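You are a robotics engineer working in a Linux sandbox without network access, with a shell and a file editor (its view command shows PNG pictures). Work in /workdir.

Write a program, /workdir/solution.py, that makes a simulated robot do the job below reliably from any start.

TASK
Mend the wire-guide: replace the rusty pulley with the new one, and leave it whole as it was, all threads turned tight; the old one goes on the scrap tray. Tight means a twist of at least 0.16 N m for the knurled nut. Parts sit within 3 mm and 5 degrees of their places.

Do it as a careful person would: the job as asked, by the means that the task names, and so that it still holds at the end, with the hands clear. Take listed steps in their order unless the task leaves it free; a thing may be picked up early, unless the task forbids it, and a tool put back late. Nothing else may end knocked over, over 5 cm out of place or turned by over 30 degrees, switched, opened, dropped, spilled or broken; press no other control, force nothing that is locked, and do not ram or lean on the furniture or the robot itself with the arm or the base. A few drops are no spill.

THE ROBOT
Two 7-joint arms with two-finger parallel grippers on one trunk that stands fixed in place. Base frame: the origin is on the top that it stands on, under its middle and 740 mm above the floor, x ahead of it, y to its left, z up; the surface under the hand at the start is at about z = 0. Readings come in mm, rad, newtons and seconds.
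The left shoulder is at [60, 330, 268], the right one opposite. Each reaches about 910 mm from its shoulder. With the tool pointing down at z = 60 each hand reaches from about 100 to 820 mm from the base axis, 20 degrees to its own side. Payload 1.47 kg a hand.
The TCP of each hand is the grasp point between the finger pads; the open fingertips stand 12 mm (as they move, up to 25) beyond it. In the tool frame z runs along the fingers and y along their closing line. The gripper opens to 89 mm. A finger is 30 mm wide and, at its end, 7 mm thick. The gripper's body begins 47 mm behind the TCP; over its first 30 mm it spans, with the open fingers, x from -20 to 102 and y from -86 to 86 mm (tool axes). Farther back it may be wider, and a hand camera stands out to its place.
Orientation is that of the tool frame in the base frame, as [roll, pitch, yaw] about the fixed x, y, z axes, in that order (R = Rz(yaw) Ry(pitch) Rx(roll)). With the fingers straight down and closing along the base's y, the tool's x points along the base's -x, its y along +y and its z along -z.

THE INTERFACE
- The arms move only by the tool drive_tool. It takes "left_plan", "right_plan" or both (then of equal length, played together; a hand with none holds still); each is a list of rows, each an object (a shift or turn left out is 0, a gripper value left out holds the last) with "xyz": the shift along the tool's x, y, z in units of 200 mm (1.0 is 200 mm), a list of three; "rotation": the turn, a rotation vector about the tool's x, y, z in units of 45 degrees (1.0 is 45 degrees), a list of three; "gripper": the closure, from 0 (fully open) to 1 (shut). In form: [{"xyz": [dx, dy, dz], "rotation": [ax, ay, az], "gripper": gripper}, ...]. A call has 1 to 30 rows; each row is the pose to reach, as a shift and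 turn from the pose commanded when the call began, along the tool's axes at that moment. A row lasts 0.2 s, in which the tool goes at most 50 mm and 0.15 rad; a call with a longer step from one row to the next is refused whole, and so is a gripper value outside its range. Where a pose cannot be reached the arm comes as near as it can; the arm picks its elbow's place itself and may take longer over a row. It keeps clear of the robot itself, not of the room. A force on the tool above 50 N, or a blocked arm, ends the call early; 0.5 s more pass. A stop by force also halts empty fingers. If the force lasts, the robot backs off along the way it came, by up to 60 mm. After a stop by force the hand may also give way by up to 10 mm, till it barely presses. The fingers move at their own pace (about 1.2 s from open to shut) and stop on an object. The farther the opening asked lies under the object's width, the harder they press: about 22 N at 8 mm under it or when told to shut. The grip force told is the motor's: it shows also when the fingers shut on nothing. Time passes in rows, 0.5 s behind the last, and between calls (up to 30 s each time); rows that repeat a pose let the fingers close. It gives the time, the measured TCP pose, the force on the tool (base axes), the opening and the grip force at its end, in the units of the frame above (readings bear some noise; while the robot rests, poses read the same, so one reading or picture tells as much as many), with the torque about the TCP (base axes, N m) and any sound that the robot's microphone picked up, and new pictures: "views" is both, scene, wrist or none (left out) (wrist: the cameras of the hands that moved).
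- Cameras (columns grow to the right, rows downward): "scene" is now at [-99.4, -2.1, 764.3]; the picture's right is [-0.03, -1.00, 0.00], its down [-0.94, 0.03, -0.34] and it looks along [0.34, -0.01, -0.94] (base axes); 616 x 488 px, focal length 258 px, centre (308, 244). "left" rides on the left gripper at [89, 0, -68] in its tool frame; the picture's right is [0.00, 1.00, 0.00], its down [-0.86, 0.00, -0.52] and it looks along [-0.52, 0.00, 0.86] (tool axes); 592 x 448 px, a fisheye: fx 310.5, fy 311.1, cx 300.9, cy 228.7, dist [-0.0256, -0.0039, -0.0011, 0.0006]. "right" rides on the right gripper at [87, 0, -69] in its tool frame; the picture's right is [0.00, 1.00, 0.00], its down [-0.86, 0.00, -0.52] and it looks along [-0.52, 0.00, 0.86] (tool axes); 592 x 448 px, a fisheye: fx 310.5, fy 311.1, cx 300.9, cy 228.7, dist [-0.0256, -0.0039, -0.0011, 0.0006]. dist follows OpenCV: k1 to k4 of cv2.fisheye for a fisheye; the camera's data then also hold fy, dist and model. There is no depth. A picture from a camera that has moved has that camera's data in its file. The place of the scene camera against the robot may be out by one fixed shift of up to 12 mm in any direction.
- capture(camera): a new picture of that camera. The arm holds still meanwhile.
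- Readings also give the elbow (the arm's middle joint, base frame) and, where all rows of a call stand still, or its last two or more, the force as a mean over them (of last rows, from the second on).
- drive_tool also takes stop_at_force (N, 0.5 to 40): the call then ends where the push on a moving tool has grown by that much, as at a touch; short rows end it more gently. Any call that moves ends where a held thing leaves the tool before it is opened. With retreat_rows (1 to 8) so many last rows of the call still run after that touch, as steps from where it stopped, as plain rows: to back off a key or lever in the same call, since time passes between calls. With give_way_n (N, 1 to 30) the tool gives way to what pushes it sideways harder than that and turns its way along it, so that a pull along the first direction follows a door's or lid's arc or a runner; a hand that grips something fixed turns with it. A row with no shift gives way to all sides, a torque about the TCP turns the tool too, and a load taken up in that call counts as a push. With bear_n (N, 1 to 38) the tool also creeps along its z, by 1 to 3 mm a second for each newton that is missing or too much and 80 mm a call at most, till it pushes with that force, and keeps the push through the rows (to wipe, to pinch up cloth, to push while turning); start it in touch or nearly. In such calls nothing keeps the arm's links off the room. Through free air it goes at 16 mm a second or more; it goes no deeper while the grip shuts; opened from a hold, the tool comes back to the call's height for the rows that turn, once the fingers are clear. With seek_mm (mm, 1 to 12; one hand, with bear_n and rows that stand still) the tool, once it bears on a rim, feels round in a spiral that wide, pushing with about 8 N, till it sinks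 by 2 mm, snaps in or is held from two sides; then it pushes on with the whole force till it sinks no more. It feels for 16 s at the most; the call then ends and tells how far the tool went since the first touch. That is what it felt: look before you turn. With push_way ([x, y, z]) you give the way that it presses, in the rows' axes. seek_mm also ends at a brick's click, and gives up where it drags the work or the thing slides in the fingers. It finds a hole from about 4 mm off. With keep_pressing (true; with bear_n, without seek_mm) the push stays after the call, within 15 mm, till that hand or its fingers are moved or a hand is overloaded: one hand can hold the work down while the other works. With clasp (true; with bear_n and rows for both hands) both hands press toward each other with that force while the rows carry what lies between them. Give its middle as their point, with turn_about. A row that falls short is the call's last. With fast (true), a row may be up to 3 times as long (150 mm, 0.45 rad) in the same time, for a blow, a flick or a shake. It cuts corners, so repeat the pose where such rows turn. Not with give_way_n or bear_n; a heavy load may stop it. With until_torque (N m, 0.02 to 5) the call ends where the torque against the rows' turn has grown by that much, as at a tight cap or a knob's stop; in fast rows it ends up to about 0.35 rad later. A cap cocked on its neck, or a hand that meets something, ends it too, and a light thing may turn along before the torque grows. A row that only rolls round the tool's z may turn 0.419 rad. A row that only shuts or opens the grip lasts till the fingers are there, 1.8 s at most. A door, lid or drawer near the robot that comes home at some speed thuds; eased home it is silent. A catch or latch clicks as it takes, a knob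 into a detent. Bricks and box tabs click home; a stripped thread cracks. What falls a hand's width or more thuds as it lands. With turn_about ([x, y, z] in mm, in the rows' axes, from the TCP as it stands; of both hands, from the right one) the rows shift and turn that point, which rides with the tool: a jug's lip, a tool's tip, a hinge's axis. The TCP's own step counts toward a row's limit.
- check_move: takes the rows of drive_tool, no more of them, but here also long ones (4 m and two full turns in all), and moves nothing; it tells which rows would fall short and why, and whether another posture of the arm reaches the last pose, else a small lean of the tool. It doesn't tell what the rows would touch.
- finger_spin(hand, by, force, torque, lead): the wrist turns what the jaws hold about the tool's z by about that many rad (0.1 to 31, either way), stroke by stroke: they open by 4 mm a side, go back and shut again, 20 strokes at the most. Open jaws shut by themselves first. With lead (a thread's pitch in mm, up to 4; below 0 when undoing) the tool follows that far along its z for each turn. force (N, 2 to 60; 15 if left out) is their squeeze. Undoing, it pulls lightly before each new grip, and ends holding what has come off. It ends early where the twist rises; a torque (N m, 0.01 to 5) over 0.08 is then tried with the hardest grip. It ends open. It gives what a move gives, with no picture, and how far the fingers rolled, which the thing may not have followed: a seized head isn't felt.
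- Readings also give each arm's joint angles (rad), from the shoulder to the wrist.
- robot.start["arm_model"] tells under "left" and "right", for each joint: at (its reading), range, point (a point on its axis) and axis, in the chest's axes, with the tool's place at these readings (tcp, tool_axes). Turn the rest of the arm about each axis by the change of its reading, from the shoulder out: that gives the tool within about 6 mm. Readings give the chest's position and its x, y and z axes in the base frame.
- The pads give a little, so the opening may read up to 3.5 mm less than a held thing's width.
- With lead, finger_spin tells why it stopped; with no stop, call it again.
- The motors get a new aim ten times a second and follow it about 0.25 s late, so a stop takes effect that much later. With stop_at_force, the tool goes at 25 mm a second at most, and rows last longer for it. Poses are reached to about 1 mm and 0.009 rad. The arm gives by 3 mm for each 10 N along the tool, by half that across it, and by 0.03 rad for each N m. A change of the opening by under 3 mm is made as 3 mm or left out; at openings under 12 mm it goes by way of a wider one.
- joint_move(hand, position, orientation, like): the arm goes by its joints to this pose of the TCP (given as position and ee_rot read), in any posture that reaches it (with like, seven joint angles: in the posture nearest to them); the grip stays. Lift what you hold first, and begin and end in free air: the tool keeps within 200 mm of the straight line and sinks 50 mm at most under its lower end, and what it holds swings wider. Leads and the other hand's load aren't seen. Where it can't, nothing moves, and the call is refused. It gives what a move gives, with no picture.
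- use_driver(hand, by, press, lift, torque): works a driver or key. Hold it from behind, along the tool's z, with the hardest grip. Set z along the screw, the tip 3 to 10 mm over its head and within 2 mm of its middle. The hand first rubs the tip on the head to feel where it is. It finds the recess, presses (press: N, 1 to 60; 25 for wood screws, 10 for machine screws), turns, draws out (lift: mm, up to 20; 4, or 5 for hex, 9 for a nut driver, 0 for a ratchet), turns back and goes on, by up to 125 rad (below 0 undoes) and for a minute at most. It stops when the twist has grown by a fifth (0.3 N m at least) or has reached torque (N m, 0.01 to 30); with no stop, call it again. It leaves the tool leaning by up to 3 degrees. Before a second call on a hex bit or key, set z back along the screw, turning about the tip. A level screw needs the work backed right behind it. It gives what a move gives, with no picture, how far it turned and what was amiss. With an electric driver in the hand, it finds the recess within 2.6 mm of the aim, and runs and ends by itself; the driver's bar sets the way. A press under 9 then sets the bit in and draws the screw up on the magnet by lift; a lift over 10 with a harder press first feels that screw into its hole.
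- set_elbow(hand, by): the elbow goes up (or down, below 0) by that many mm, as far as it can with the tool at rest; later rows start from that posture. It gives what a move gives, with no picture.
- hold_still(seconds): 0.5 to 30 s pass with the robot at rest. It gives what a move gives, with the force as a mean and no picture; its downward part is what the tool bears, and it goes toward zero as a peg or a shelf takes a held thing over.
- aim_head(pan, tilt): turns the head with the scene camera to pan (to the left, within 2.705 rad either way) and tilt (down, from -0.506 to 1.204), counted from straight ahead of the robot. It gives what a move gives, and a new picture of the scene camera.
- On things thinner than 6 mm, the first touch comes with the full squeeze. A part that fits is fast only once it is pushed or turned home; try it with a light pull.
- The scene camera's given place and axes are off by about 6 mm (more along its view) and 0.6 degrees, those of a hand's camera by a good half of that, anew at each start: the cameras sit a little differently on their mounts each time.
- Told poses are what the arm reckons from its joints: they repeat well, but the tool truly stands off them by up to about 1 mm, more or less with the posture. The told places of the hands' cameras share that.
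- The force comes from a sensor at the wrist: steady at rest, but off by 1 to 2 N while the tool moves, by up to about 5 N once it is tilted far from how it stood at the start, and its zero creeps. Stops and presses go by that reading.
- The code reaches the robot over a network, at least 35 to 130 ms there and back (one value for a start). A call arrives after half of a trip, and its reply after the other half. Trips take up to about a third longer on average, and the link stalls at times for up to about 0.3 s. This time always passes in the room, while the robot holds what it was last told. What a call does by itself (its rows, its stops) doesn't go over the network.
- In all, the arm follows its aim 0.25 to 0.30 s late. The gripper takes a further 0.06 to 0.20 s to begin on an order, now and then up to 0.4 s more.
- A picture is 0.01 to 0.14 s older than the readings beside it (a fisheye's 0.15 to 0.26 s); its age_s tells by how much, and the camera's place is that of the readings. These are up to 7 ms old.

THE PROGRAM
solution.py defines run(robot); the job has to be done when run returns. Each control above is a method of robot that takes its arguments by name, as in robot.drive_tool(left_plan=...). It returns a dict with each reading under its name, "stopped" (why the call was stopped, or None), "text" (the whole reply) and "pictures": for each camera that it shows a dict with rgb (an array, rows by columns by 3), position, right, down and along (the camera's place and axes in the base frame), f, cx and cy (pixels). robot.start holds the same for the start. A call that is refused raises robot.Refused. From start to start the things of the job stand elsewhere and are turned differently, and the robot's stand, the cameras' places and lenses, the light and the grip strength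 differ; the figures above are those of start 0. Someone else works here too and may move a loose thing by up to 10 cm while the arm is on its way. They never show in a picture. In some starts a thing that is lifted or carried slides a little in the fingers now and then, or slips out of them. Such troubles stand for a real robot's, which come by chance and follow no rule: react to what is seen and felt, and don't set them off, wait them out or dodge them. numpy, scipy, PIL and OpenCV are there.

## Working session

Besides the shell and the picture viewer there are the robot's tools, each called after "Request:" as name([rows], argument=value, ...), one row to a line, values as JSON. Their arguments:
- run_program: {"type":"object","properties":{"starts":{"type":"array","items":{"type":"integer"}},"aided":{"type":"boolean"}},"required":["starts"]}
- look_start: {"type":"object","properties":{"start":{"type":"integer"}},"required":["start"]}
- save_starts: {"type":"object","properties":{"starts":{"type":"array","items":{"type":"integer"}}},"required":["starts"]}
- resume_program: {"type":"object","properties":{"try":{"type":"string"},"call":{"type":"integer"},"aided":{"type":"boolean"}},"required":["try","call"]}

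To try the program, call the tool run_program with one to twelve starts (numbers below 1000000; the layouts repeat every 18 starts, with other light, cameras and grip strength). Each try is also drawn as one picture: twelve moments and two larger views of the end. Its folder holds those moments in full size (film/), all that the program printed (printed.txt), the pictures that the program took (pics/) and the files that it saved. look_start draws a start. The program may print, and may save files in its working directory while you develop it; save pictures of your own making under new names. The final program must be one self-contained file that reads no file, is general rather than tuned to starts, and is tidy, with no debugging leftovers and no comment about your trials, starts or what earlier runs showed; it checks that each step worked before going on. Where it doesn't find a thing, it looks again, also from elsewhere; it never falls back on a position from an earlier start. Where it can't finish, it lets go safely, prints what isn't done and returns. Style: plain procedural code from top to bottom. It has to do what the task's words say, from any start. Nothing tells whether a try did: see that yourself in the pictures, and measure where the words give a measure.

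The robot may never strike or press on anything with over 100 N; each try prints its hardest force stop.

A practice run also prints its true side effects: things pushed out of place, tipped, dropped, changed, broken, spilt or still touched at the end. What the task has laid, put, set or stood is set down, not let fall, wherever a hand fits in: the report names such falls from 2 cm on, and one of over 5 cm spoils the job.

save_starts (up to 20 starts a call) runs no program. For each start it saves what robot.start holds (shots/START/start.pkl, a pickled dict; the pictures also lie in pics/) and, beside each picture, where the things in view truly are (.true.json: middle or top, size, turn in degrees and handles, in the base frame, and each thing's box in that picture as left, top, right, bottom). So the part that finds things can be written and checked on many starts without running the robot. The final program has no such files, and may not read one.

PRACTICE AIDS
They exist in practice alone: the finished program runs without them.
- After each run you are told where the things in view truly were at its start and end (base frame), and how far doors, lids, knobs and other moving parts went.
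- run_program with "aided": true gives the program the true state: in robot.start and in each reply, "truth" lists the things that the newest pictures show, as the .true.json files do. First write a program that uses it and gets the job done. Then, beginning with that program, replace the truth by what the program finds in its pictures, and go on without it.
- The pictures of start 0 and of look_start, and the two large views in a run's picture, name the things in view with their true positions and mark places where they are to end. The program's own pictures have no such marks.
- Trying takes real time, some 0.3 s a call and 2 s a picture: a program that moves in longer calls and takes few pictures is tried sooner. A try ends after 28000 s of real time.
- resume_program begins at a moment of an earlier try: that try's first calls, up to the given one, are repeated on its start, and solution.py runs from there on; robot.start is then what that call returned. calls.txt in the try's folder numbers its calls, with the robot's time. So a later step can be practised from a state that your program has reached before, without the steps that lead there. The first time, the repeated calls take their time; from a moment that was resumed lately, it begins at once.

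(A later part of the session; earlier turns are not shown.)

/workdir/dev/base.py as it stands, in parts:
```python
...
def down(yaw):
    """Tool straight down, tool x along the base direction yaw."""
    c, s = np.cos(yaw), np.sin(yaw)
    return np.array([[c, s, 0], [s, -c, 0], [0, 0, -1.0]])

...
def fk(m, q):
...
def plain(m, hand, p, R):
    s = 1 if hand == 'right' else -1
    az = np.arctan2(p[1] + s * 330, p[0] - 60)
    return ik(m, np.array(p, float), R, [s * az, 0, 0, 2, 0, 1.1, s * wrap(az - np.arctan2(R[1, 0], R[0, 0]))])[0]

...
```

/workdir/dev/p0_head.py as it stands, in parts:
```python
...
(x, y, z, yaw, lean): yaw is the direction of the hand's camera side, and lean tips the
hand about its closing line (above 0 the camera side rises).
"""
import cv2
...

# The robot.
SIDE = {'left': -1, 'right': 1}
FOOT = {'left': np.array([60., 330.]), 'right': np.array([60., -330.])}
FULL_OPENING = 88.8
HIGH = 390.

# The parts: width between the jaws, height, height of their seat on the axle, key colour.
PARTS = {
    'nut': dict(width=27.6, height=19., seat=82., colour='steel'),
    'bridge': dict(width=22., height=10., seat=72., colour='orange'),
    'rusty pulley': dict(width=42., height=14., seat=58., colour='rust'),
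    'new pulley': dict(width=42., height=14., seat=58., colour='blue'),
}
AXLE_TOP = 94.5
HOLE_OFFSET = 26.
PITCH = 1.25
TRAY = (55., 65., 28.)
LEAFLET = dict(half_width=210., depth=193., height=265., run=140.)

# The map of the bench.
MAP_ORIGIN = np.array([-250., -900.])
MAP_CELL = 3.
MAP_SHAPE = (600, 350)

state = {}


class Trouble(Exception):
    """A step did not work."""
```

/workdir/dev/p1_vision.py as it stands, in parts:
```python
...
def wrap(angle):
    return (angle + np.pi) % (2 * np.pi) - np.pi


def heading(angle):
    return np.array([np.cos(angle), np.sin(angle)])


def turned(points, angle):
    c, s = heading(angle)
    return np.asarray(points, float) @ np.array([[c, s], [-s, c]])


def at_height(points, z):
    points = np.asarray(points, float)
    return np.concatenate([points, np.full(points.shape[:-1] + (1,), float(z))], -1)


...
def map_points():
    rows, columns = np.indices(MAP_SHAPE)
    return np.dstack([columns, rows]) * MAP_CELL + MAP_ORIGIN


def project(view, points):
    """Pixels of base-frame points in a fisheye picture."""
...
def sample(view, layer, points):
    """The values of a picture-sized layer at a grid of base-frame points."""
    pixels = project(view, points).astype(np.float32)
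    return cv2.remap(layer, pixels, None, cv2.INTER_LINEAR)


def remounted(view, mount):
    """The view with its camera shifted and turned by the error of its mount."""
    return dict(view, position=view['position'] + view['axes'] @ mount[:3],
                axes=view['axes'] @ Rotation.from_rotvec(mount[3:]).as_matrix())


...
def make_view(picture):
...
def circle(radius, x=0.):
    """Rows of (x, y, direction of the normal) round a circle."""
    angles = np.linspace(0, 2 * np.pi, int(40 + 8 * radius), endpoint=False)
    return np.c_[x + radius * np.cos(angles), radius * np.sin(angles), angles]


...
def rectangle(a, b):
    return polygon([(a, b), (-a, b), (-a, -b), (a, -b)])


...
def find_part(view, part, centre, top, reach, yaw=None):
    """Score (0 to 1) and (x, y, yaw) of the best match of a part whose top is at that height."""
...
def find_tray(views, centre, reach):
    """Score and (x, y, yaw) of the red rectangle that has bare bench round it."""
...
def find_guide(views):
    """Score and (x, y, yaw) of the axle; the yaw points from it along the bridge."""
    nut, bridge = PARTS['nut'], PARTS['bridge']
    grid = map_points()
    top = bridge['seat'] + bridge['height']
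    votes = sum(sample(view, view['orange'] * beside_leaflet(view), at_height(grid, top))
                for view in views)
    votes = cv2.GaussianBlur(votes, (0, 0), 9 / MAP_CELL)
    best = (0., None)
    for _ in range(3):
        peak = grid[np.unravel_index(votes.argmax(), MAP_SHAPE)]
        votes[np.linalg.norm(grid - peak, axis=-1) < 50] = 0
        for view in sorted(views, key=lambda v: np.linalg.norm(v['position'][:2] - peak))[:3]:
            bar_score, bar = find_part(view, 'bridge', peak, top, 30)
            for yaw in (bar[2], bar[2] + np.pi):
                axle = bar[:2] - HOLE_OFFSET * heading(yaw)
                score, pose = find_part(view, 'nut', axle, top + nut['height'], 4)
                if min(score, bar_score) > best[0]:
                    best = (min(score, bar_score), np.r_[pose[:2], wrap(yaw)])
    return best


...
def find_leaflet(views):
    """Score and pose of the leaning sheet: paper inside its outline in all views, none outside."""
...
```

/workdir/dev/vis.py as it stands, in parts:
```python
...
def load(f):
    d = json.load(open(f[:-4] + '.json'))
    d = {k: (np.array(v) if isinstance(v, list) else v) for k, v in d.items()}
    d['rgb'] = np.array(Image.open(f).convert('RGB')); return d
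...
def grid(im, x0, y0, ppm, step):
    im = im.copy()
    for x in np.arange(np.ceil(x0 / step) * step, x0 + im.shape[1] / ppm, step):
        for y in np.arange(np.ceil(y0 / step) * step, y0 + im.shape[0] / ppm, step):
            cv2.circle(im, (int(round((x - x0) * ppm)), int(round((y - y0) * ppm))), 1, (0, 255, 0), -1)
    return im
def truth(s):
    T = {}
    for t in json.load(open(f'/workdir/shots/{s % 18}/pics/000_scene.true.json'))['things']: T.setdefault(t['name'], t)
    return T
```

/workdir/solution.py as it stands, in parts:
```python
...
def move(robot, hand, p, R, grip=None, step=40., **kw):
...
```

View /workdir/pics/a.png

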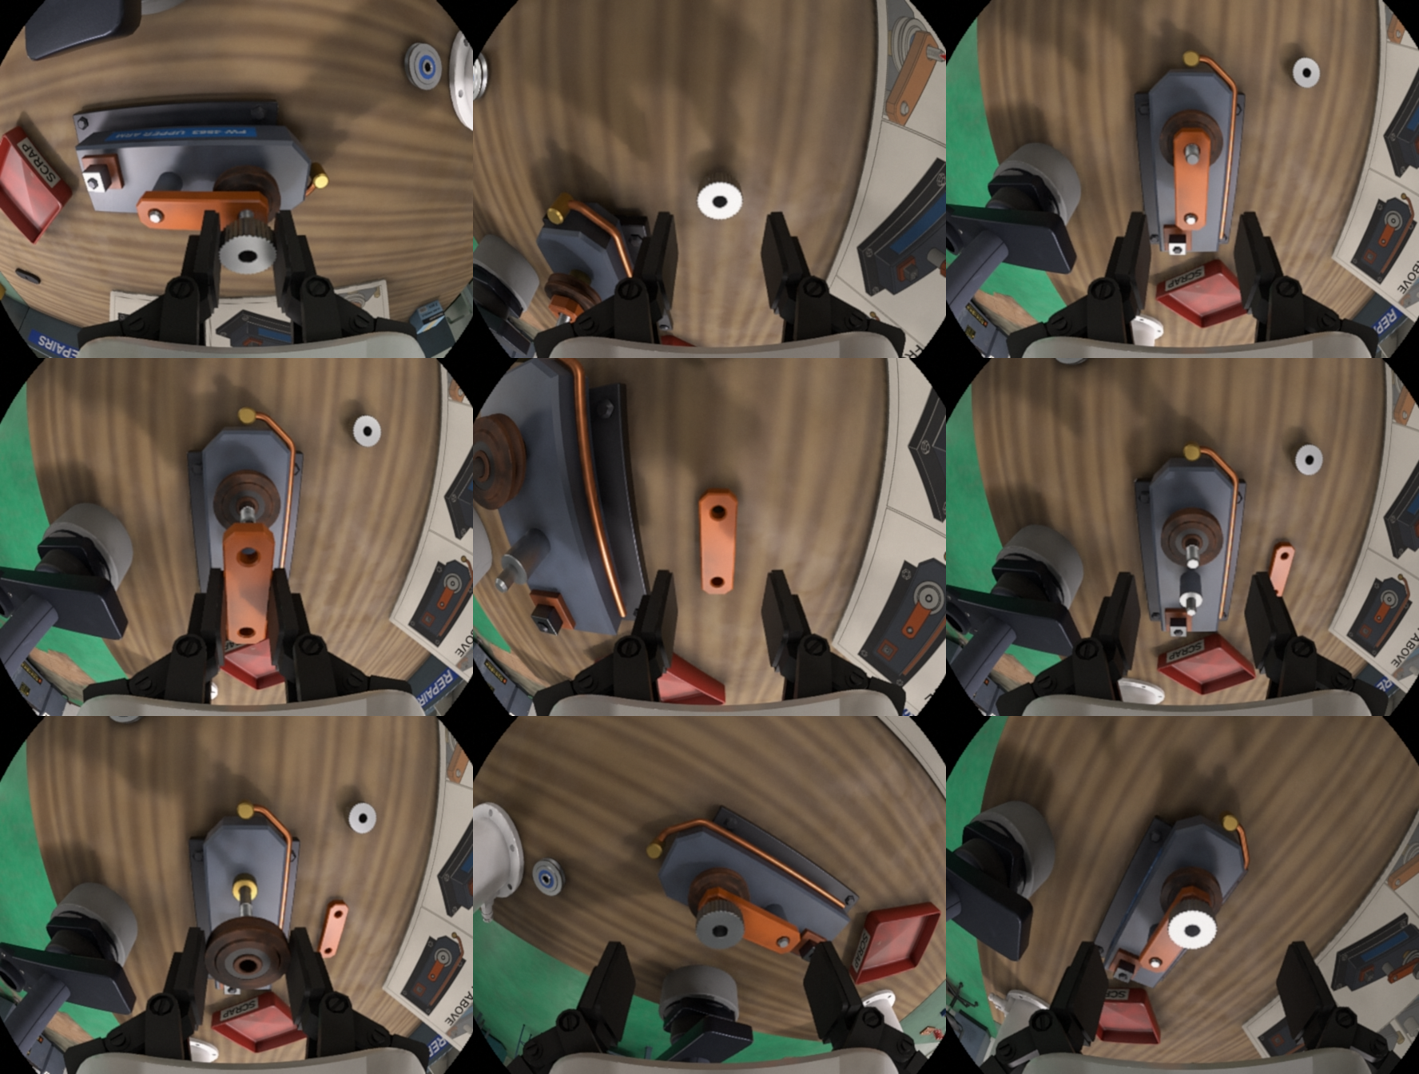

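```bash
cd /workdir && cat > dev/t_close.py <<'EOF'
import sys,time; sys.path.insert(0,'dev')
from vis import load, truth, glob, Image
exec(open('dev/p0_head.py').read()+open('dev/p1_vision.py').read())
np.set_printoptions(precision=2,suppress=True,linewidth=200)
def tcp(v):
    # approx tool pose from camera
    A=np.array([[0,1,0],[-0.86,0,-0.52],[-0.52,0,0.86]]).T; A/=np.linalg.norm(A,axis=0)
    R=v['axes']@A.T; return v['position']-R@np.array([87,0,-69]), np.arctan2(R[1,0],R[0,0])
for n,part,top in [('089','nut',-9),('094','nut',-9),('098','nut',-9),('102','nut',19),('105','bridge',82),('108','bridge',82),('111','bridge',-17),('118','bridge',10),('121','rusty pulley',72),('124','rusty pulley',72),('127','rusty pulley',-11)]:
    v=make_view(load(f'runs/007_start0/pics/{n}_right.png')); p,y=tcp(v); t0=time.time()
    z=top if top>0 else p[2]+top
    print(n,part,p,round(y,3),[(round(s,2),q) for s,q in [find_part(v,part,p,z+d,25) for d in (-3,0,3)]],round(time.time()-t0,1))
for s in [0,1,2,4,6,15,16,17]:
    T=truth(s); fs=sorted(glob.glob(f'runs/011_start{s}/pics/*.png'))[10:]
    o=[]
    for f in fs:
        v=make_view(load(f)); sc,q=find_part(v,'nut',T['knurled nut']['centre'],101,15)
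        sb,b=find_part(v,'bridge',T['pulley bridge']['centre'],82,10,np.pi/2)
        o.append(f"{sc:.2f} {q[:2]-T['knurled nut']['centre'][:2]} b {sb:.2f} {np.degrees(b[2]):.1f}")
    print(s,' | '.join(o))
EOF
python3 dev/t_close.py; cat runs/007_start0/pics/089_right.json; echo; sed -n 1,12p runs/007_start0/calls.txt
```

```text
089 nut [170.25  70.39 118.06] -3.139 [(0.68, array([173.7 ,  73.69,   0.  ])), (0.75, array([170.25,  73.69,   0.  ])), (0.56, array([167.1 ,  73.39,   0.  ]))] 0.0
094 nut [170.23  69.83 148.68] 1.574 [(0.68, array([173.68,  66.28,   0.  ])), (0.82, array([173.53,  69.68,   0.  ])), (0.66, array([173.23,  72.98,   0.  ]))] 0.0
098 nut [270.55 120.49  26.02] 1.572 [(0.67, array([273.85, 116.79,   0.  ])), (0.85, array([273.85, 120.19,   0.  ])), (0.7, array([273.7 , 123.49,   0.  ]))] 0.0
102 nut [268.95 118.92  69.22] 1.572 [(0.9, array([272.65, 119.07,   0.  ])), (0.86, array([272.65, 121.22,   0.  ])), (0.68, array([272.5 , 123.22,   0.  ]))] 0.0
105 bridge [169.33  43.15 148.56] 1.572 [(0.7, array([172.63,  43.6 ,   1.56])), (0.66, array([172.48,  45.4 ,   1.57])), (0.61, array([172.33,  48.  ,   1.57]))] 1.5
108 bridge [169.68  43.64  98.22] 1.571 [(0.5, array([172.38,  43.54,   1.56])), (0.43, array([173.23,  45.79,   1.58])), (0.42, array([171.38,  47.09,   1.53]))] 1.4
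111 bridge [169.33  43.31 139.67] 1.572 [(0.63, array([172.63,  41.41,   1.57])), (0.58, array([172.78,  44.56,   1.57])), (0.47, array([173.83,  49.96,   1.56]))] 1.4
118 bridge [269.71 -10.48  69.82] 1.572 [(0.83, array([272.56, -10.18,   1.57])), (0.71, array([272.56,  -8.33,   1.57])), (0.59, array([271.81,  -5.33,   1.56]))] 1.4
121 rusty pulley [169.55  69.66 139.59] 1.572 [(0.57, array([173.1 ,  71.36,   0.  ])), (0.52, array([173.15,  73.06,   0.  ])), (0.41, array([173.15,  74.51,   0.  ]))] 0.1
124 rusty pulley [169.94  69.15  82.2 ] 1.572 [(0.47, array([173.24,  70.7 ,   0.  ])), (0.36, array([173.09,  72.7 ,   0.  ])), (0.33, array([173.09,  75.85,   0.  ]))] 0.1
127 rusty pulley [170.27  69.05 139.8 ] 1.572 [(0.53, array([173.57,  69.9 ,   0.  ])), (0.43, array([173.87,  72.9 ,   0.  ])), (0.4, array([173.42,  75.05,   0.  ]))] 0.1
0 0.91 [3.85 2.3 ] b 0.53 89.1 | 0.81 [3.85 1.7 ] b 0.32 89.1 | 0.78 [ 2.55 -1.7 ] b 0.45 85.4 | 0.87 [2.   2.85] b 0.34 97.2
1 0.91 [7.15 4.85] b 0.56 91.1 | 0.66 [6.3  4.55] b 0.46 90.0 | 0.67 [ 7.15 -1.3 ] b 0.47 90.0 | 0.70 [1.3 7.3] b 0.53 90.0
2 0.92 [1.45 1.15] b 0.51 87.7 | 0.80 [1.3 3.7] b 0.33 96.6 | 0.66 [ 1.15 -0.55] b 0.41 84.8 | 0.87 [0.3  1.45] b 0.36 96.0
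4 0.90 [3.3  8.85] b 0.52 89.7 | 0.83 [2.55 8.  ] b 0.33 90.0 | 0.58 [4.45 3.45] b 0.46 89.1 | 0.72 [-2.3  5. ] b 0.41 90.0
6 0.92 [-1.45 -2.  ] b 0.54 89.7 | 0.86 [-0.7 -1. ] b 0.32 92.0 | 0.72 [-1.3 -1. ] b 0.46 85.7 | 0.87 [ 0.45 -1.7 ] b 0.33 90.0
15 0.91 [0.   3.15] b 0.53 89.7 | 0.87 [0.55 3.15] b 0.29 90.9 | 0.57 [-2.75 -1.  ] b 0.48 88.9 | 0.78 [ 0.55 -1.85] b 0.41 90.0
16 0.78 [ 2. -1.] b 0.49 88.6 | 0.63 [ 1.85 -3.  ] b 0.30 88.9 | 0.46 [-4.45 -4.3 ] b 0.41 89.1 | 0.44 [ 5.15 -2.85] b 0.32 100.9
17 0.62 [1.7  7.15] b 0.45 90.0 | 0.37 [3.   7.55] b 0.36 91.1 | 0.41 [6.85 3.9 ] b 0.41 84.3 | 0.44 [-4.75  6.15] b 0.32 85.4
{"position": [83.2, 70.2, 187.0], "right": [-0.0027, 1.0, -0.0007], "down": [0.8554, 0.0027, 0.518], "along": [0.518, 0.0008, -0.8554], "f": 310.5, "cx": 300.9, "cy": 228.7, "fy": 311.1, "dist": [-0.0256, -0.0039, -0.0011, 0.0006], "model": "fisheye", "age_s": 0.222}
1 6.0 s joint_move
2 11.6 s joint_move
3 11.6 s capture
4 14.3 s joint_move
5 14.3 s capture
6 16.3 s joint_move
7 16.4 s capture
8 17.4 s hold_still
9 18.6 s joint_move
10 20.2 s drive_tool
11 21.6 s drive_tool
12 22.4 s drive_tool
```

```bash
cd /workdir && cat > /tmp/k.py <<'EOF'
exec(open('dev/base.py').read())
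np.set_printoptions(precision=2,suppress=True,linewidth=200)
st=pickle.load(open('shots/0/start.pkl','rb'))
print([k for k in st])
for h,s in (('right',1),('left',-1)):
    m=st['arm_model'][h]; print(np.array(m['range']).T)
    for r,z,l in [(360,390,.26),(360,390,0),(200,26,0),(220,26,0),(106,30,-.45),(106,30,-.6),(170,30,-.2),(650,26,0),(700,26,0),(700,150,0),(200,390,0)]:
        p=np.array([60+r,-s*330,z]); R=down(0)@Rot.from_euler('y',l).as_matrix()
        q=plain(m,h,p,R); p1,R1,P,A=fk(m,q)
        if h=='right' or r==360: print(r,z,l,q,'err',np.linalg.norm(p1-p).round(1),'J6-tcp',R.T@(P[5]-p1),'d',np.linalg.norm((P[5]-P[1])[[0,2]]).round(),'elbow',P[3])
EOF
python3 /tmp/k.py; grep -h "fall short" runs/*/printed.txt | cut -c1-420 | head -6; grep -ho "stopped[^']*'" runs/*/printed.txt | sort | uniq -c | sort -rn | head -12 | cut -c1-300
```

```text
['stopped', 'text', 't', 'left_position', 'left_ee_rot', 'left_force', 'left_moment', 'left_gripper_width', 'left_finger_force', 'left_joint angles', 'left_elbow', 'right_position', 'right_ee_rot', 'right_force', 'right_moment', 'right_gripper_width', 'right_finger_force', 'right_joint angles', 'right_elbow', 'chest position', 'chest axes', 'head pan, tilt', 'pictures', 'arm_model']
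[[-3.05 -2.02 -3.05 -0.05 -3.05 -1.66 -3.05]
 [ 3.05  2.06  3.05  3.16  3.05  3.11  3.05]]
360 390 0.26 [ 0.   -0.6   0.    2.19  0.    1.29  0.  ] err 0.0 J6-tcp [ -76.04   -0.05 -246.78] d 407.0 elbow [ -61.16 -330.02  539.88]
360 390 0 [ 0.   -0.38  0.    1.95  0.    1.57  0.  ] err 0.0 J6-tcp [ -76.04   -0.05 -246.78] d 465.0 elbow [   1.39 -330.01  559.83]
200 26 0 [ 0.   -0.48  0.    3.16 -0.    0.43  0.  ] err 21.2 J6-tcp [ -84.67   -0.04 -243.95] d 134.0 elbow [ -29.75 -330.01  551.8 ]
220 26 0 [ 0.   -0.37  0.    3.13 -0.    0.39  0.  ] err 0.0 J6-tcp [ -76.04   -0.04 -246.78] d 144.0 elbow [   1.95 -330.01  559.94]
106 30 -0.45 [ 0.   -0.45  0.    3.12  0.    0.92  0.  ] err 0.0 J6-tcp [ -76.04   -0.05 -246.78] d 146.0 elbow [ -20.39 -330.01  554.59]
106 30 -0.6 [ 0.   -0.24  0.    2.99  0.    0.98  0.  ] err 0.0 J6-tcp [ -76.04   -0.05 -246.78] d 183.0 elbow [  42.53 -330.01  565.14]
170 30 -0.2 [ 0.   -0.46  0.    3.12  0.    0.69  0.  ] err 0.0 J6-tcp [ -76.04   -0.04 -246.78] d 146.0 elbow [ -23.95 -330.01  553.57]
650 26 0 [ 0.    0.85  0.    1.37  0.    0.91 -0.  ] err 0.0 J6-tcp [ -76.04   -0.05 -246.78] d 574.0 elbow [ 315.51 -329.99  420.68]
700 26 0 [ 0.    1.08  0.    0.96  0.    1.1  -0.  ] err 0.0 J6-tcp [ -76.05   -0.05 -246.77] d 624.0 elbow [ 343.5  -329.98  358.69]
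700 150 0 [ 0.    0.98  0.    0.78  0.    1.38 -0.  ] err 0.0 J6-tcp [ -76.04   -0.05 -246.78] d 637.0 elbow [ 333.   -329.98  386.6 ]
200 390 0 [ 0.   -0.9   0.    2.26  0.    1.77  0.  ] err 0.0 J6-tcp [ -76.04   -0.04 -246.78] d 389.0 elbow [-135.93 -330.04  492.07]
[[-3.05 -2.02 -3.05 -0.05 -3.05 -1.66 -3.05]
 [ 3.05  2.06  3.05  3.16  3.05  3.11  3.05]]
360 390 0.26 [-0.   -0.6   0.    2.19  0.    1.29 -0.  ] err 0.0 J6-tcp [ -76.01   -0.04 -246.85] d 407.0 elbow [-61.18 329.98 539.97]
360 390 0 [-0.   -0.38  0.    1.95 -0.    1.57 -0.  ] err 0.0 J6-tcp [ -76.02   -0.05 -246.85] d 465.0 elbow [  1.39 330.02 559.92]
{'stopped': None, 'text': 'right hand would fall short: row 2, 3, 4 (row 2: joint 1 at its end (1 is at the shoulder); short by 47.0 mm and 0.0 rad; no clear posture reaches the last pose from here; it does with the tool turned by [0.192, 0.192, 0.0] rad about the base axes)', 'right hand would fall short': 'row 2, 3, 4 (row 2: joint 1 at its end (1 is at the shoulder); short by 47.0 mm and 0.0 rad; no clear posture 
{'stopped': None, 'text': 'right hand would fall short: row 2, 3, 4 (row 2: joint 1, 7 at its end (1 is at the shoulder); short by 52.0 mm and 0.0 rad; no clear posture reaches the last pose from here; it does with the tool turned by [0.192, 0.192, 0.0] rad about the base axes)', 'right hand would fall short': 'row 2, 3, 4 (row 2: joint 1, 7 at its end (1 is at the shoulder); short by 52.0 mm and 0.0 rad; no clear po
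{'stopped': None, 'text': "right hand would fall short: row 3 (row 3: the arm would meet the robot's body; short by 82.0 mm and 0.0 rad; no clear posture reaches the last pose from here)", 'right hand would fall short': "row 3 (row 3: the arm would meet the robot's body; short by 82.0 mm and 0.0 rad; no clear posture reaches the last pose from here)", 'truth': [{'name': 'new pulley', 'centre': [74.0, 225.0, 7.0], 'si
      6 stopped'
      2 stopped in row 7 (right hand): the force on the tool changed by as much as was asked; the commanded pose now lies on the row'
      2 stopped in row 14 (right hand): the force on the tool changed by as much as was asked; the commanded pose now lies on the row'
      2 stopped in row 10 (right hand): the force on the tool changed by as much as was asked; the commanded pose now lies on the row'
      1 stopped in row 3 (right hand): it sank and bears again, or is held from two sides; the commanded pose is now the measured one'
      1 stopped in row 11 (right hand): the torque grew by the amount asked; the commanded pose is now the measured one'
```

```bash
cd /workdir && python3 - <<'EOF'
import re
h=open('dev/p0_head.py').read()
a=h.index('# The robot.'); b=h.index('state = {}')
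h=h[:a]+'''# The robot.
SIDE = {'left': -1, 'right': 1}
OTHER = {'left': 'right', 'right': 'left'}
FOOT = {'left': np.array([60., 330.]), 'right': np.array([60., -330.])}
FULL_OPENING = 88.8
HIGH = 390.
PARKED = -1.4
UP = np.array([0., 0., 1., 0., 0.])

# The parts: width between the jaws, height, height of the seat on the axle, height of the TCP
# over the part's foot in a grasp, and the colour by which the part is known.
PARTS = {
    'nut': dict(width=27.6, height=19., seat=82., grip=28., colour='steel'),
    'bridge': dict(width=22., height=10., seat=72., grip=27., colour='orange'),
    'rusty pulley': dict(width=42., height=14., seat=58., grip=26., colour='rust'),
    'new pulley': dict(width=42., height=14., seat=58., grip=26., colour='blue'),
}
AXLE_TOP = 94.5
HOLE_OFFSET = 26.
PITCH = 1.25
THREAD_LENGTH = 7.7
TIGHT = 0.16
TRAY = (55., 65., 28.)
LEAFLET = dict(half_width=210., depth=193., height=265., run=140.)

# The map of the bench: the (x, y) of each of its cells.
MAP_CELL = 3.
MAP = np.dstack(np.meshgrid(np.arange(-250, 800, MAP_CELL), np.arange(-900, 900, MAP_CELL)))

'''+h[b:]
h=h.replace('''hand about its closing line (above 0 the camera side rises).
''','''hand about its closing line (above 0 the camera side rises). A part's place is the array
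(x, y, yaw, height of its foot).
''')
open('dev/p0_head.py','w').write(h)
v=open('dev/p1_vision.py').read()
v=re.sub(r'def map_points\(\):.*?\n\n\n','',v,flags=re.S,count=1)
v=v.replace("    grid = map_points()\n","").replace("at_height(grid, top))","at_height(MAP, top))").replace("peak = grid[np.unravel_index(votes.argmax(), MAP_SHAPE)]","peak = MAP[np.unravel_index(votes.argmax(), votes.shape)]").replace("np.linalg.norm(grid - peak","np.linalg.norm(MAP - peak")
open('dev/p1_vision.py','w').write(v)
EOF
cat > dev/p2_motion.py <<'EOF'

# ---------------------------------------------------------------- what is in the way

def gap(a, b):
    return np.linalg.norm(np.asarray(a)[..., :2] - np.asarray(b)[..., :2], axis=-1)


def box(pose, back, front, half_width):
    """The map cells in a rectangle that lies along the yaw of an (x, y, yaw)."""
    along, across = np.moveaxis(turned(MAP - pose[:2], -pose[2]), -1, 0)
    return (back < along) & (along < front) & (abs(across) < half_width)


def grown(layer, by):
    size = 2 * int(by / MAP_CELL) + 1
    kernel = cv2.getStructuringElement(cv2.MORPH_ELLIPSE, (size, size))
    return cv2.dilate(layer.astype(np.float32), kernel)


def map_values(layer, points):
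    cells = np.round((np.asarray(points)[..., :2] - MAP[0, 0]) / MAP_CELL).astype(int)
    cells = np.clip(cells, 0, np.array(layer.shape[::-1]) - 1)
    return layer[cells[..., 1], cells[..., 0]]


def robot_heights():
    """The heights of the mast and of the arms' columns on the map."""
    mast, feet = gap(MAP, (0, 0)), np.minimum(gap(MAP, FOOT['left']), gap(MAP, FOOT['right']))
    return np.max([(mast < 55) * 65, box((0, 0, 0), -95, 52, 37) * 180, (mast < 40) * 900,
                   (feet < 66) * 20, (feet < 56) * 340], 0)


def on_axle(part):
    place = state['at'].get(part)
    return place is not None and place[3] > PARTS[part]['seat'] - 2


def room_heights(without=None):
    """The heights of the known things on the map, but for the part that is to be handled."""
    guide, tray, leaflet = state['guide'], state['tray'], state['leaflet']
    a, b, rim = TRAY
    walls = box(tray, -a - 2, a + 2, b + 2) & ~box(tray, 10 - a, a - 10, b - 10)
    layers = [box(guide, -26, 152, 50) * 10, box(guide, -48, 130, 38) * 50,
              box(guide, -61, 0, 12) * 55, box(guide, 88, 120, 16) * 72, walls * rim]
    if not (without == 'axle' or on_axle(without)):
        layers.append(box(guide, -23, 66, 23) * 103)
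    for part, place in state['at'].items():
        if part != without and not on_axle(part):
            shape = box(place, -40, 40, 13) if part == 'bridge' else gap(MAP, place) < 23
            layers.append(shape * (place[3] + PARTS[part]['height']))
    if leaflet is not None:
        slope = np.clip(((MAP - leaflet[:2]) @ heading(leaflet[2]) + 20) / LEAFLET['run'], 0, 1)
        stand = box(leaflet, -15, LEAFLET['depth'] + 15, LEAFLET['half_width'] + 25)
        layers.append(stand * (10 + slope * LEAFLET['height']))
    return np.max(layers, 0)


def tool_axes(poses):
    yaw, lean = np.asarray(poses).T[3:]
    angles = np.stack([np.full_like(yaw, np.pi), -lean, yaw], -1)
    return Rotation.from_euler('xyz', angles).as_matrix()


def hand_shape(opening):
    """Points on the fingers, the gripper's body, the camera and the wrist, in tool axes."""
    tip = np.sqrt(55 ** 2 - (35.5 - (FULL_OPENING - opening) / 2) ** 2) - 30
    points = [(x, side * (opening / 2 + out), tip - back)
              for out, back in ((0, 0), (7, 0), (13, 23), (19, 46), (34, 61), (42, 75))
              for x in (-14, 0, 14) for side in (-1, 1)]
    points += [(x, y, -47) for x in np.linspace(-20, 102, 9) for y in (-30, -15, 0, 15, 30)]
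    points += [(112, y, z) for y in (-30, 0, 30) for z in (-70, -100)]
    points += [(*(45 * heading(angle)), z) for angle in np.arange(12) * np.pi / 6
               for z in (-80, -140, -200, -260)]
    return np.array(points)


def arm_posture(hand, poses):
    """For each pose: the arm's bearing, the place of its wrist, and that from the shoulder."""
    axes = tool_axes(poses)
    flange = poses[..., :3] - 247 * axes[..., 2]
    outward = at_height(flange[..., :2] - FOOT[hand], 0)
    bearing = np.arctan2(outward[..., 1], outward[..., 0])
    outward -= (outward * axes[..., 2]).sum(-1, keepdims=True) * axes[..., 2]
    wrist = flange - 76 * outward / np.linalg.norm(outward, axis=-1, keepdims=True)
    return bearing, wrist, np.linalg.norm(wrist - at_height(FOOT[hand], 268), axis=-1)


def in_reach(hand, poses):
    bearing, wrist, stretch = arm_posture(hand, poses)
    return ((abs(wrap(poses[:, 3] - bearing)) < 2.4) & (abs(bearing) < 2.7)
            & (stretch > 165) & (stretch < 630) & (gap(wrist, FOOT[hand]) > 130))


def clashes(hand, poses, shape, heights):
    """For each pose, how many points of the hand and the forearm's end lie under the heights."""
    points = poses[:, None, :3] + shape @ tool_axes(poses).transpose(0, 2, 1)
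    joint = arm_posture(hand, poses)[1][:, None] + at_height(circle(50)[::40, :2], -55)
    points = np.concatenate([points, joint], 1)
    return (points[..., 2] < map_values(heights, points)).sum(1)


def pose_costs(hand, poses, opening, without):
    """How awkward each pose is; infinite where the hand does not fit or the arm does not reach."""
    room, shape = room_heights(without), hand_shape(opening)
    solid = np.maximum(room, state['robot'])
    near = grown(np.maximum(solid, state['clutter']), 12)
    bearing, _, stretch = arm_posture(hand, poses)
    cost = (0.4 * wrap(poses[:, 3] - bearing) ** 2 + 8 * abs(poses[:, 4]) + 4 * (poses[:, 4] != 0)
            + np.maximum(210 - stretch, 0) / 25 + np.sqrt(clashes(hand, poses, shape, near)))
    return np.where(in_reach(hand, poses) & (clashes(hand, poses, shape, solid) == 0), cost, np.inf)


def line(start, end, step=40., turn=0.13):
    """Evenly spaced poses after the start, up to the end."""
    change = end - start
    count = max(np.linalg.norm(change[:3]) / step, np.linalg.norm(change[3:]) / turn, 1)
    return np.linspace(start, end, int(np.ceil(count)) + 1)[1:]


def arc(hand, start, end, count):
    """Poses from the start to the end that go round the arm's foot."""
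    offsets = np.array([start[:2], end[:2]]) - FOOT[hand]
    radii = np.linspace(*np.linalg.norm(offsets, axis=1), count)
    bearings = np.linspace(*np.arctan2(offsets[:, 1], offsets[:, 0]), count)
    poses = np.linspace(start, end, count)
    poses[:, :2] = FOOT[hand] + (radii * heading(bearings)).T
    return poses


def unwound(hand, pose):
    """The pose with its yaw counted from the arm's bearing, as the wrist joint counts it."""
    bearing = arm_posture(hand, pose)[0]
    return np.r_[pose[:3], bearing + wrap(pose[3] - bearing), pose[4]]


def routes(hand, goal, opening):
    """Clear ways to a pose (up, across and down), the lowest first."""
    start, goal = aimed(hand), unwound(hand, goal)
    heights = grown(np.maximum(room_heights(), state['clutter']), 9) + 10
    heights = np.maximum(heights, state['robot'])
    shape = hand_shape(opening)
    if state['held']:
        load = rectangle(38 if state['held'] == 'bridge' else 21, 21)[::12, :2]
        shape = np.vstack([shape, at_height(load, 30)])
    lowest = max(start[2], goal[2])
    for z in np.r_[lowest, np.arange(lowest + 15, HIGH + 15, 15)]:
        ends = [np.r_[pose[:2], z, pose[3:]] for pose in (start, goal)]
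        for way in (np.linspace(*ends, 121), arc(hand, *ends, 121)):
            if in_reach(hand, way[8:]).all() and not clashes(hand, way[2:], shape, heights).any():
                steps = np.diff(way, axis=0)
                size = max(np.linalg.norm(steps[:, :3], axis=1).max() / 40,
                           np.linalg.norm(steps[:, 3:], axis=1).max() / 0.13, 1 / 120)
                yield np.vstack([line(start, ends[0]), way[:0:-int(1 / size)][::-1],
                                 line(ends[1], goal)])


# ---------------------------------------------------------------- moving

def reading(hand, name):
    return np.array(state['reply'][f'{hand}_{name}'])


def measured(hand):
    _, pitch, yaw = reading(hand, 'ee_rot')
    return unwound(hand, np.r_[reading(hand, 'position'), yaw, -pitch])


def aimed(hand):
    """The pose last commanded, from which the rows of the next call count."""
    position, axes = state['aim'][hand]
    _, pitch, yaw = Rotation.from_matrix(axes).as_euler('xyz')
    return unwound(hand, np.r_[position, yaw, -pitch])


def aim_as_measured(hand):
    axes = Rotation.from_euler('xyz', reading(hand, 'ee_rot')).as_matrix()
    state['aim'][hand] = (reading(hand, 'position'), axes)


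def rows_for(hand, poses):
    position, axes = state['aim'][hand]
    shifts = (poses[:, :3] - position) @ axes / 200
    turns = Rotation.from_matrix(axes.T @ tool_axes(poses)).as_rotvec() / (np.pi / 4)
    return [dict(xyz=shift, rotation=turn)
            for shift, turn in zip(shifts.round(7).tolist(), turns.round(7).tolist())]


def drive(robot, hand, poses, openings=None, **options):
    """Go through the poses; openings maps row numbers to jaw openings. Tells if it was stopped."""
    poses = np.array(poses)
    rows = rows_for(hand, poses)
    for number, opening in (openings or {}).items():
        rows[number]['gripper'] = float(np.clip(1 - opening / FULL_OPENING, 0, 1))
    state['reply'] = robot.drive_tool(**{f'{hand}_plan': rows}, **options)
    stopped = state['reply']['stopped']
    state['aim'][hand] = (poses[-1, :3], tool_axes(poses[-1]))
    if stopped and 'lies on the row' in stopped:
        state['aim'][hand][0][2] = measured(hand)[2]
    elif stopped or 'bear_n' in options:
        aim_as_measured(hand)
    check_grip(hand)
    if np.linalg.norm(measured(hand)[:3] - aimed(hand)[:3]) > 10:
        aim_as_measured(hand)
        raise Trouble(f'the {hand} arm did not get where it was sent')
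    return bool(stopped)


def check_grip(hand):
    part = state['held']
    if part and abs(reading(hand, 'gripper_width') - PARTS[part]['width']) > 4.5:
        state['at'][part] = np.r_[held_place(hand)[:3], 0]
        state['held'] = None
        raise Trouble(f'the {part} slipped out of the fingers')


def set_jaws(robot, hand, opening):
    drive(robot, hand, [aimed(hand)], {0: opening})


def follow(robot, hand, poses, opening=None):
    for first in range(0, len(poses), 22):
        if drive(robot, hand, poses[first:first + 22], opening and {0: opening}):
            raise Trouble(f'the {hand} arm was stopped on its way')


def feel_to(robot, hand, z, force, step=10.):
    """Go straight up or down to a height; tells whether a touch ended the move."""
    start = aimed(hand)
    step = max(step, abs(z - start[2]) / 29)
    return drive(robot, hand, line(start, start + (z - start[2]) * UP, step), stop_at_force=force)


def travel(robot, hand, goal, opening, then_down=0.):
    """Take a clear way to the goal, if the arm can also go on down from it. Tells if it went."""
    for poses, _ in zip(routes(hand, goal, opening), range(3)):
        trial = np.vstack([poses[::-(len(poses) // 28 + 1)][::-1], poses[-1] - then_down * UP])
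        if 'short' not in robot.check_move(**{f'{hand}_plan': rows_for(hand, trial)})['text']:
            follow(robot, hand, poses, None if state['held'] else opening)
            return True
    return False


def lookout(hand, swing):
    """The high pose from which a hand overlooks the bench; swing counts towards the other arm."""
    bearing = SIDE[hand] * swing
    return np.r_[FOOT[hand] + 360 * heading(bearing), HIGH, bearing, 0.26]


def swing_to(robot, hand, swing):
    """Go by the joints from one high pose to a lookout, with the elbow up and the wrist unwound."""
    now = SIDE[hand] * arm_posture(hand, measured(hand))[0]
    for angle in np.linspace(now, swing, int(abs(swing - now) / 1.35) + 2)[1:]:
        pose = lookout(hand, angle)
        state['reply'] = robot.joint_move(hand=hand, position=pose[:3].tolist(),
                                          orientation=[np.pi, -pose[4], pose[3]],
                                          like=[angle, -0.6, 0., 2.19, 0., 1.29, 0.])
        aim_as_measured(hand)


def rise(robot, hand):
    """Bring a hand up from the bench to a lookout."""
    now = SIDE[hand] * arm_posture(hand, measured(hand))[0]
    opening = float(reading(hand, 'gripper_width'))
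    for swing in (np.clip(now, PARKED, 0.9), 0.):
        if travel(robot, hand, lookout(hand, swing), opening):
            return
    raise Trouble(f'the {hand} hand has no clear way up')


def change_to(robot, hand, goal):
    """Only one arm is over the bench at a time: park the other one and swing this one in."""
    if state['active'] == OTHER[hand]:
        rise(robot, OTHER[hand])
        swing_to(robot, OTHER[hand], PARKED)
        state['active'] = None
    if state['active'] is None:
        state['active'] = hand
        swing_to(robot, hand, np.clip(SIDE[hand] * arm_posture(hand, goal)[0], PARKED, 0.9))


def hover(robot, choices, opening, height):
    """Go that high over the cheapest (cost, hand, pose) that works out; gives hand and pose."""
    failed = []
    for cost, hand, pose in sorted(choices, key=lambda choice: choice[0]):
        alike = [other for name, other in failed if name == hand and gap(other, pose) < 30]
        if cost == np.inf or len(alike) > 7 or any(
                abs(wrap(other[3] - pose[3])) < 0.5 and other[4] == pose[4] for other in alike):
            continue
        change_to(robot, hand, pose)
        if travel(robot, hand, pose + height * UP, opening, height):
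            return hand, unwound(hand, pose)
        failed.append((hand, pose))
    return None, None


def look(robot, hand):
    robot.hold_still(seconds=0.5)
    view = make_view(robot.capture(camera=hand)['pictures'][hand])
    return remounted(view, state['mount'].get(hand, np.zeros(6)))

EOF
cat > dev/p3_job.py <<'EOF'

# ---------------------------------------------------------------- looking for the things

def overlook(robot, swings):
    """Pictures of the whole bench, taken by each hand in turn from its lookouts."""
    if state['active']:
        rise(robot, state['active'])
        swing_to(robot, state['active'], PARKED)
        state['active'] = None
    views = []
    for hand in SIDE:
        for swing in swings:
            swing_to(robot, hand, swing)
            views.append(look(robot, hand))
        swing_to(robot, hand, PARKED)
    return views


def find_on_bench(views, part):
    """Score and place of the best match of a part that has bare bench round it."""
    best = (0., None)
    for view in views:
        ahead = view['position'] - view['axes'][:, 2] * view['position'][2] / view['axes'][2, 2]
        score, pose = find_part(view, part, ahead, PARTS[part]['height'], 400)
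        ring = at_height(circle(50)[None, :, :2] + pose[:2], 0)
        score *= min(1., 3 * sample(view, view['wood'], ring).mean())
        if score > best[0]:
            best = (score, np.r_[pose, 0])
    return best


def survey(robot):
    """Find the guide, the tray, the new pulley and the leaflet, and map the bare bench."""
    for hand in SIDE:
        aim_as_measured(hand)
        follow(robot, hand, line(aimed(hand), aimed(hand) + (HIGH - aimed(hand)[2]) * UP))
    for hand in SIDE:
        swing_to(robot, hand, PARKED)
    views = []
    for swings in ((PARKED, -0.1, 0.95), (-0.75, 0.45), (-0.4, 0.7)):
        views += overlook(robot, swings)
        score, leaflet = find_leaflet(views)
        state['leaflet'] = leaflet if score > 0.25 else None
        guide_score, guide = find_guide(views)
        tray_score, state['tray'] = find_tray(views, (250, 0), 650)
        pulley_score, pulley = find_on_bench(views, 'new pulley')
        if guide_score > 0.35 and tray_score > 0.45 and pulley_score > 0.45:
            break
    else:
        raise Trouble('the guide, the tray and the new pulley were not all found')
    state['guide'] = guide
    state['at'] = {part: np.r_[guide, PARTS[part]['seat']] for part in PARTS}
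    state['at']['bridge'][:2] += HOLE_OFFSET * heading(guide[2])
    state['at']['new pulley'] = pulley

    wood, green = [np.max([sample(view, view[colour], at_height(MAP, 0)) for view in views], 0)
                   for colour in ('wood', 'green')]
    state['bare'] = cv2.medianBlur(wood, 3) > 0.5
    known = grown(np.maximum(room_heights(), state['robot']), 24) > 0
    state['clutter'] = 60. * ((cv2.medianBlur(wood + green, 5) < 0.5) & ~known)
    state['worker'] = min(SIDE, key=lambda hand: (not 270 < gap(FOOT[hand], guide) < 620,
                                                  gap(FOOT[hand], state['tray'])))


def locate(robot, hand, part):
    """Update a part's place from a picture; if it is not near, look over the whole bench."""
    last, height = state['at'][part], PARTS[part]['height']
    view = look(robot, hand)
    score, pose = find_part(view, part, last, last[3] + height, 20, last[2])
    place = np.r_[pose, last[3]]
    if score < 0.35:
        score, pose = find_part(view, part, last, height, 130)
        place = np.r_[pose, 0]
    if score < 0.35:
        score, place = find_on_bench(overlook(robot, (-0.75, 0.1, 0.95)), part)
    if score < 0.35:
        raise Trouble(f'the {part} is not to be seen')
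    place[2] = last[2] + wrap(2 * (place[2] - last[2])) / 2
    state['at'][part] = place


def calibrate(robot, hand, part):
    """Find how a hand's camera sits on its mount, by viewing one part from several sides."""
    state['mount'].pop(hand, None)
    place, opening = state['at'][part], PARTS[part]['width'] + 30
    top = place[3] + PARTS[part]['height']
    sightings = []

    def misses(guess):
        errors = [project(remounted(view, guess[:6]), np.r_[guess[6:], top]) - pixel
                  for view, pixel in sightings]
        return np.r_[np.ravel(errors) / 0.6, guess[:3] / 3.5, guess[3:6] / 0.006]

    for twist, height in ((0, 110), (-1.5, 45), (1.5, 45), (0, 45)):
        poses = grasp_poses(part, place)
        off = abs(wrap(poses[:, 3] - arm_posture(hand, poses)[0]) - twist)
        costs = pose_costs(hand, poses + 40 * UP, opening, part) + 5 * off
        if not hover(robot, zip(costs, [hand] * len(costs), poses + height * UP), opening, 0)[0]:
            raise Trouble(f'the {hand} hand cannot get a view of the {part}')
        if len(sightings) == 3 and on_axle(part):
            feel_to(robot, hand, aimed(hand)[2] - height + 3, 6)
        view = look(robot, hand)
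        score, seen = find_part(view, part, place, top, 25)
        if score < 0.3:
            raise Trouble(f'the {part} was lost from view')
        sightings.append((view, project(view, np.r_[seen[:2], top])))
        fit = least_squares(misses, np.r_[np.zeros(6), place[:2]], x_scale='jac')
        place[:2] = fit.x[6:]
    if abs(fit.fun[:-6]).max() > 6:
        raise Trouble(f'the views of the {part} do not agree')
    state['mount'][hand] = fit.x[:6]


# ---------------------------------------------------------------- handling the parts

def grasp_poses(part, place, yaws=None, leans=(0, -0.15, -0.3, -0.45, -0.6, 0.2, 0.4)):
    """Hand poses that have the part, lying at that place, between the ends of the pads."""
    if yaws is None:
        yaws = place[2] + np.arange(0, 6.28, np.pi if part == 'bridge' else np.pi / 12)
    yaw, lean = [grid.ravel() for grid in np.meshgrid(yaws, np.array(leans, float))]
    z = place[3] + PARTS[part]['grip'] * np.cos(lean) + 14 * abs(np.sin(lean))
    return np.c_[place[:2] - (19 * np.sin(lean) * heading(yaw)).T, z, yaw, lean]


def note_grip(hand, place):
    """Remember how the held part, now at that place, sits in the hand."""
    pose = measured(hand)
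    state['grip'] = np.r_[turned(place[:2] - pose[:2], -pose[3]), wrap(place[2] - pose[3]),
                          place[3] - pose[2]]


def held_place(hand):
    pose, grip = measured(hand), state['grip']
    return np.r_[pose[:2] + turned(grip[:2], pose[3]), pose[3] + grip[2], pose[2] + grip[3]]


def carrying_pose(place, yaw, lean):
    """The hand pose that brings the held part to a place."""
    grip = state['grip']
    return np.r_[place[:2] - turned(grip[:2], yaw), place[3] - grip[3], yaw, lean]


def reach_for(robot, part, wanted):
    """Put open jaws round a part, those of the wanted hand if they fit; gives the hand."""
    opening = PARTS[part]['width'] + 16
    for _ in range(6):
        last = state['at'][part].copy()
        poses = grasp_poses(part, last)
        reversed_grip = (part == 'bridge' and not on_axle(part)) * (poses[:, 3] != last[2])
        choices = []
        for hand in SIDE:
            costs = pose_costs(hand, poses, opening, part) + 5 * (hand != wanted) + 5 * reversed_grip
            choices += zip(costs, [hand] * len(costs), poses)
        hand, pose = hover(robot, choices, opening, 60)
        if not hand:
            raise Trouble(f'no hand can get at the {part}')
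        locate(robot, hand, part)
        place = state['at'][part]
        turn = place[2] - last[2] if part == 'bridge' else 0
        if state['active'] != hand or gap(place, last) > 15 or place[3] != last[3]:
            continue
        if hand not in state['mount']:
            calibrate(robot, hand, part)
        elif gap(place, last) < 6 and abs(turn) < 0.15:
            goal = grasp_poses(part, place, [pose[3] + turn], [pose[4]])[0]
            follow(robot, hand, line(aimed(hand), goal + (PARTS[part]['height'] + 8) * UP))
            if feel_to(robot, hand, goal[2], 6) and measured(hand)[2] > goal[2] + 3:
                raise Trouble(f'something is in the way of the fingers at the {part}')
            return hand
    raise Trouble(f'the {part} does not stay in one place')


def pick(robot, part, wanted):
    """Take a part from wherever it is and lift it clear; gives the hand that has it."""
    hand = reach_for(robot, part, wanted)
    fitted, size = on_axle(part), PARTS[part]
    if part == 'nut' and fitted:
        unscrew(robot, hand)
    else:
        set_jaws(robot, hand, size['width'] - 15)
    if abs(reading(hand, 'gripper_width') - size['width']) > 4:
        raise Trouble(f'the fingers missed the {part}')
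    place = state['at'].pop(part)
    if part != 'bridge':
        place[2] = aimed(hand)[3]
    if part == 'bridge' and 'bridge seat' not in state:
        place[2] = aimed(hand)[3] + wrap(2 * (place[2] - aimed(hand)[3])) / 2
        state['bridge seat'] = place
    note_grip(hand, place)
    state['grip'][1] = 0
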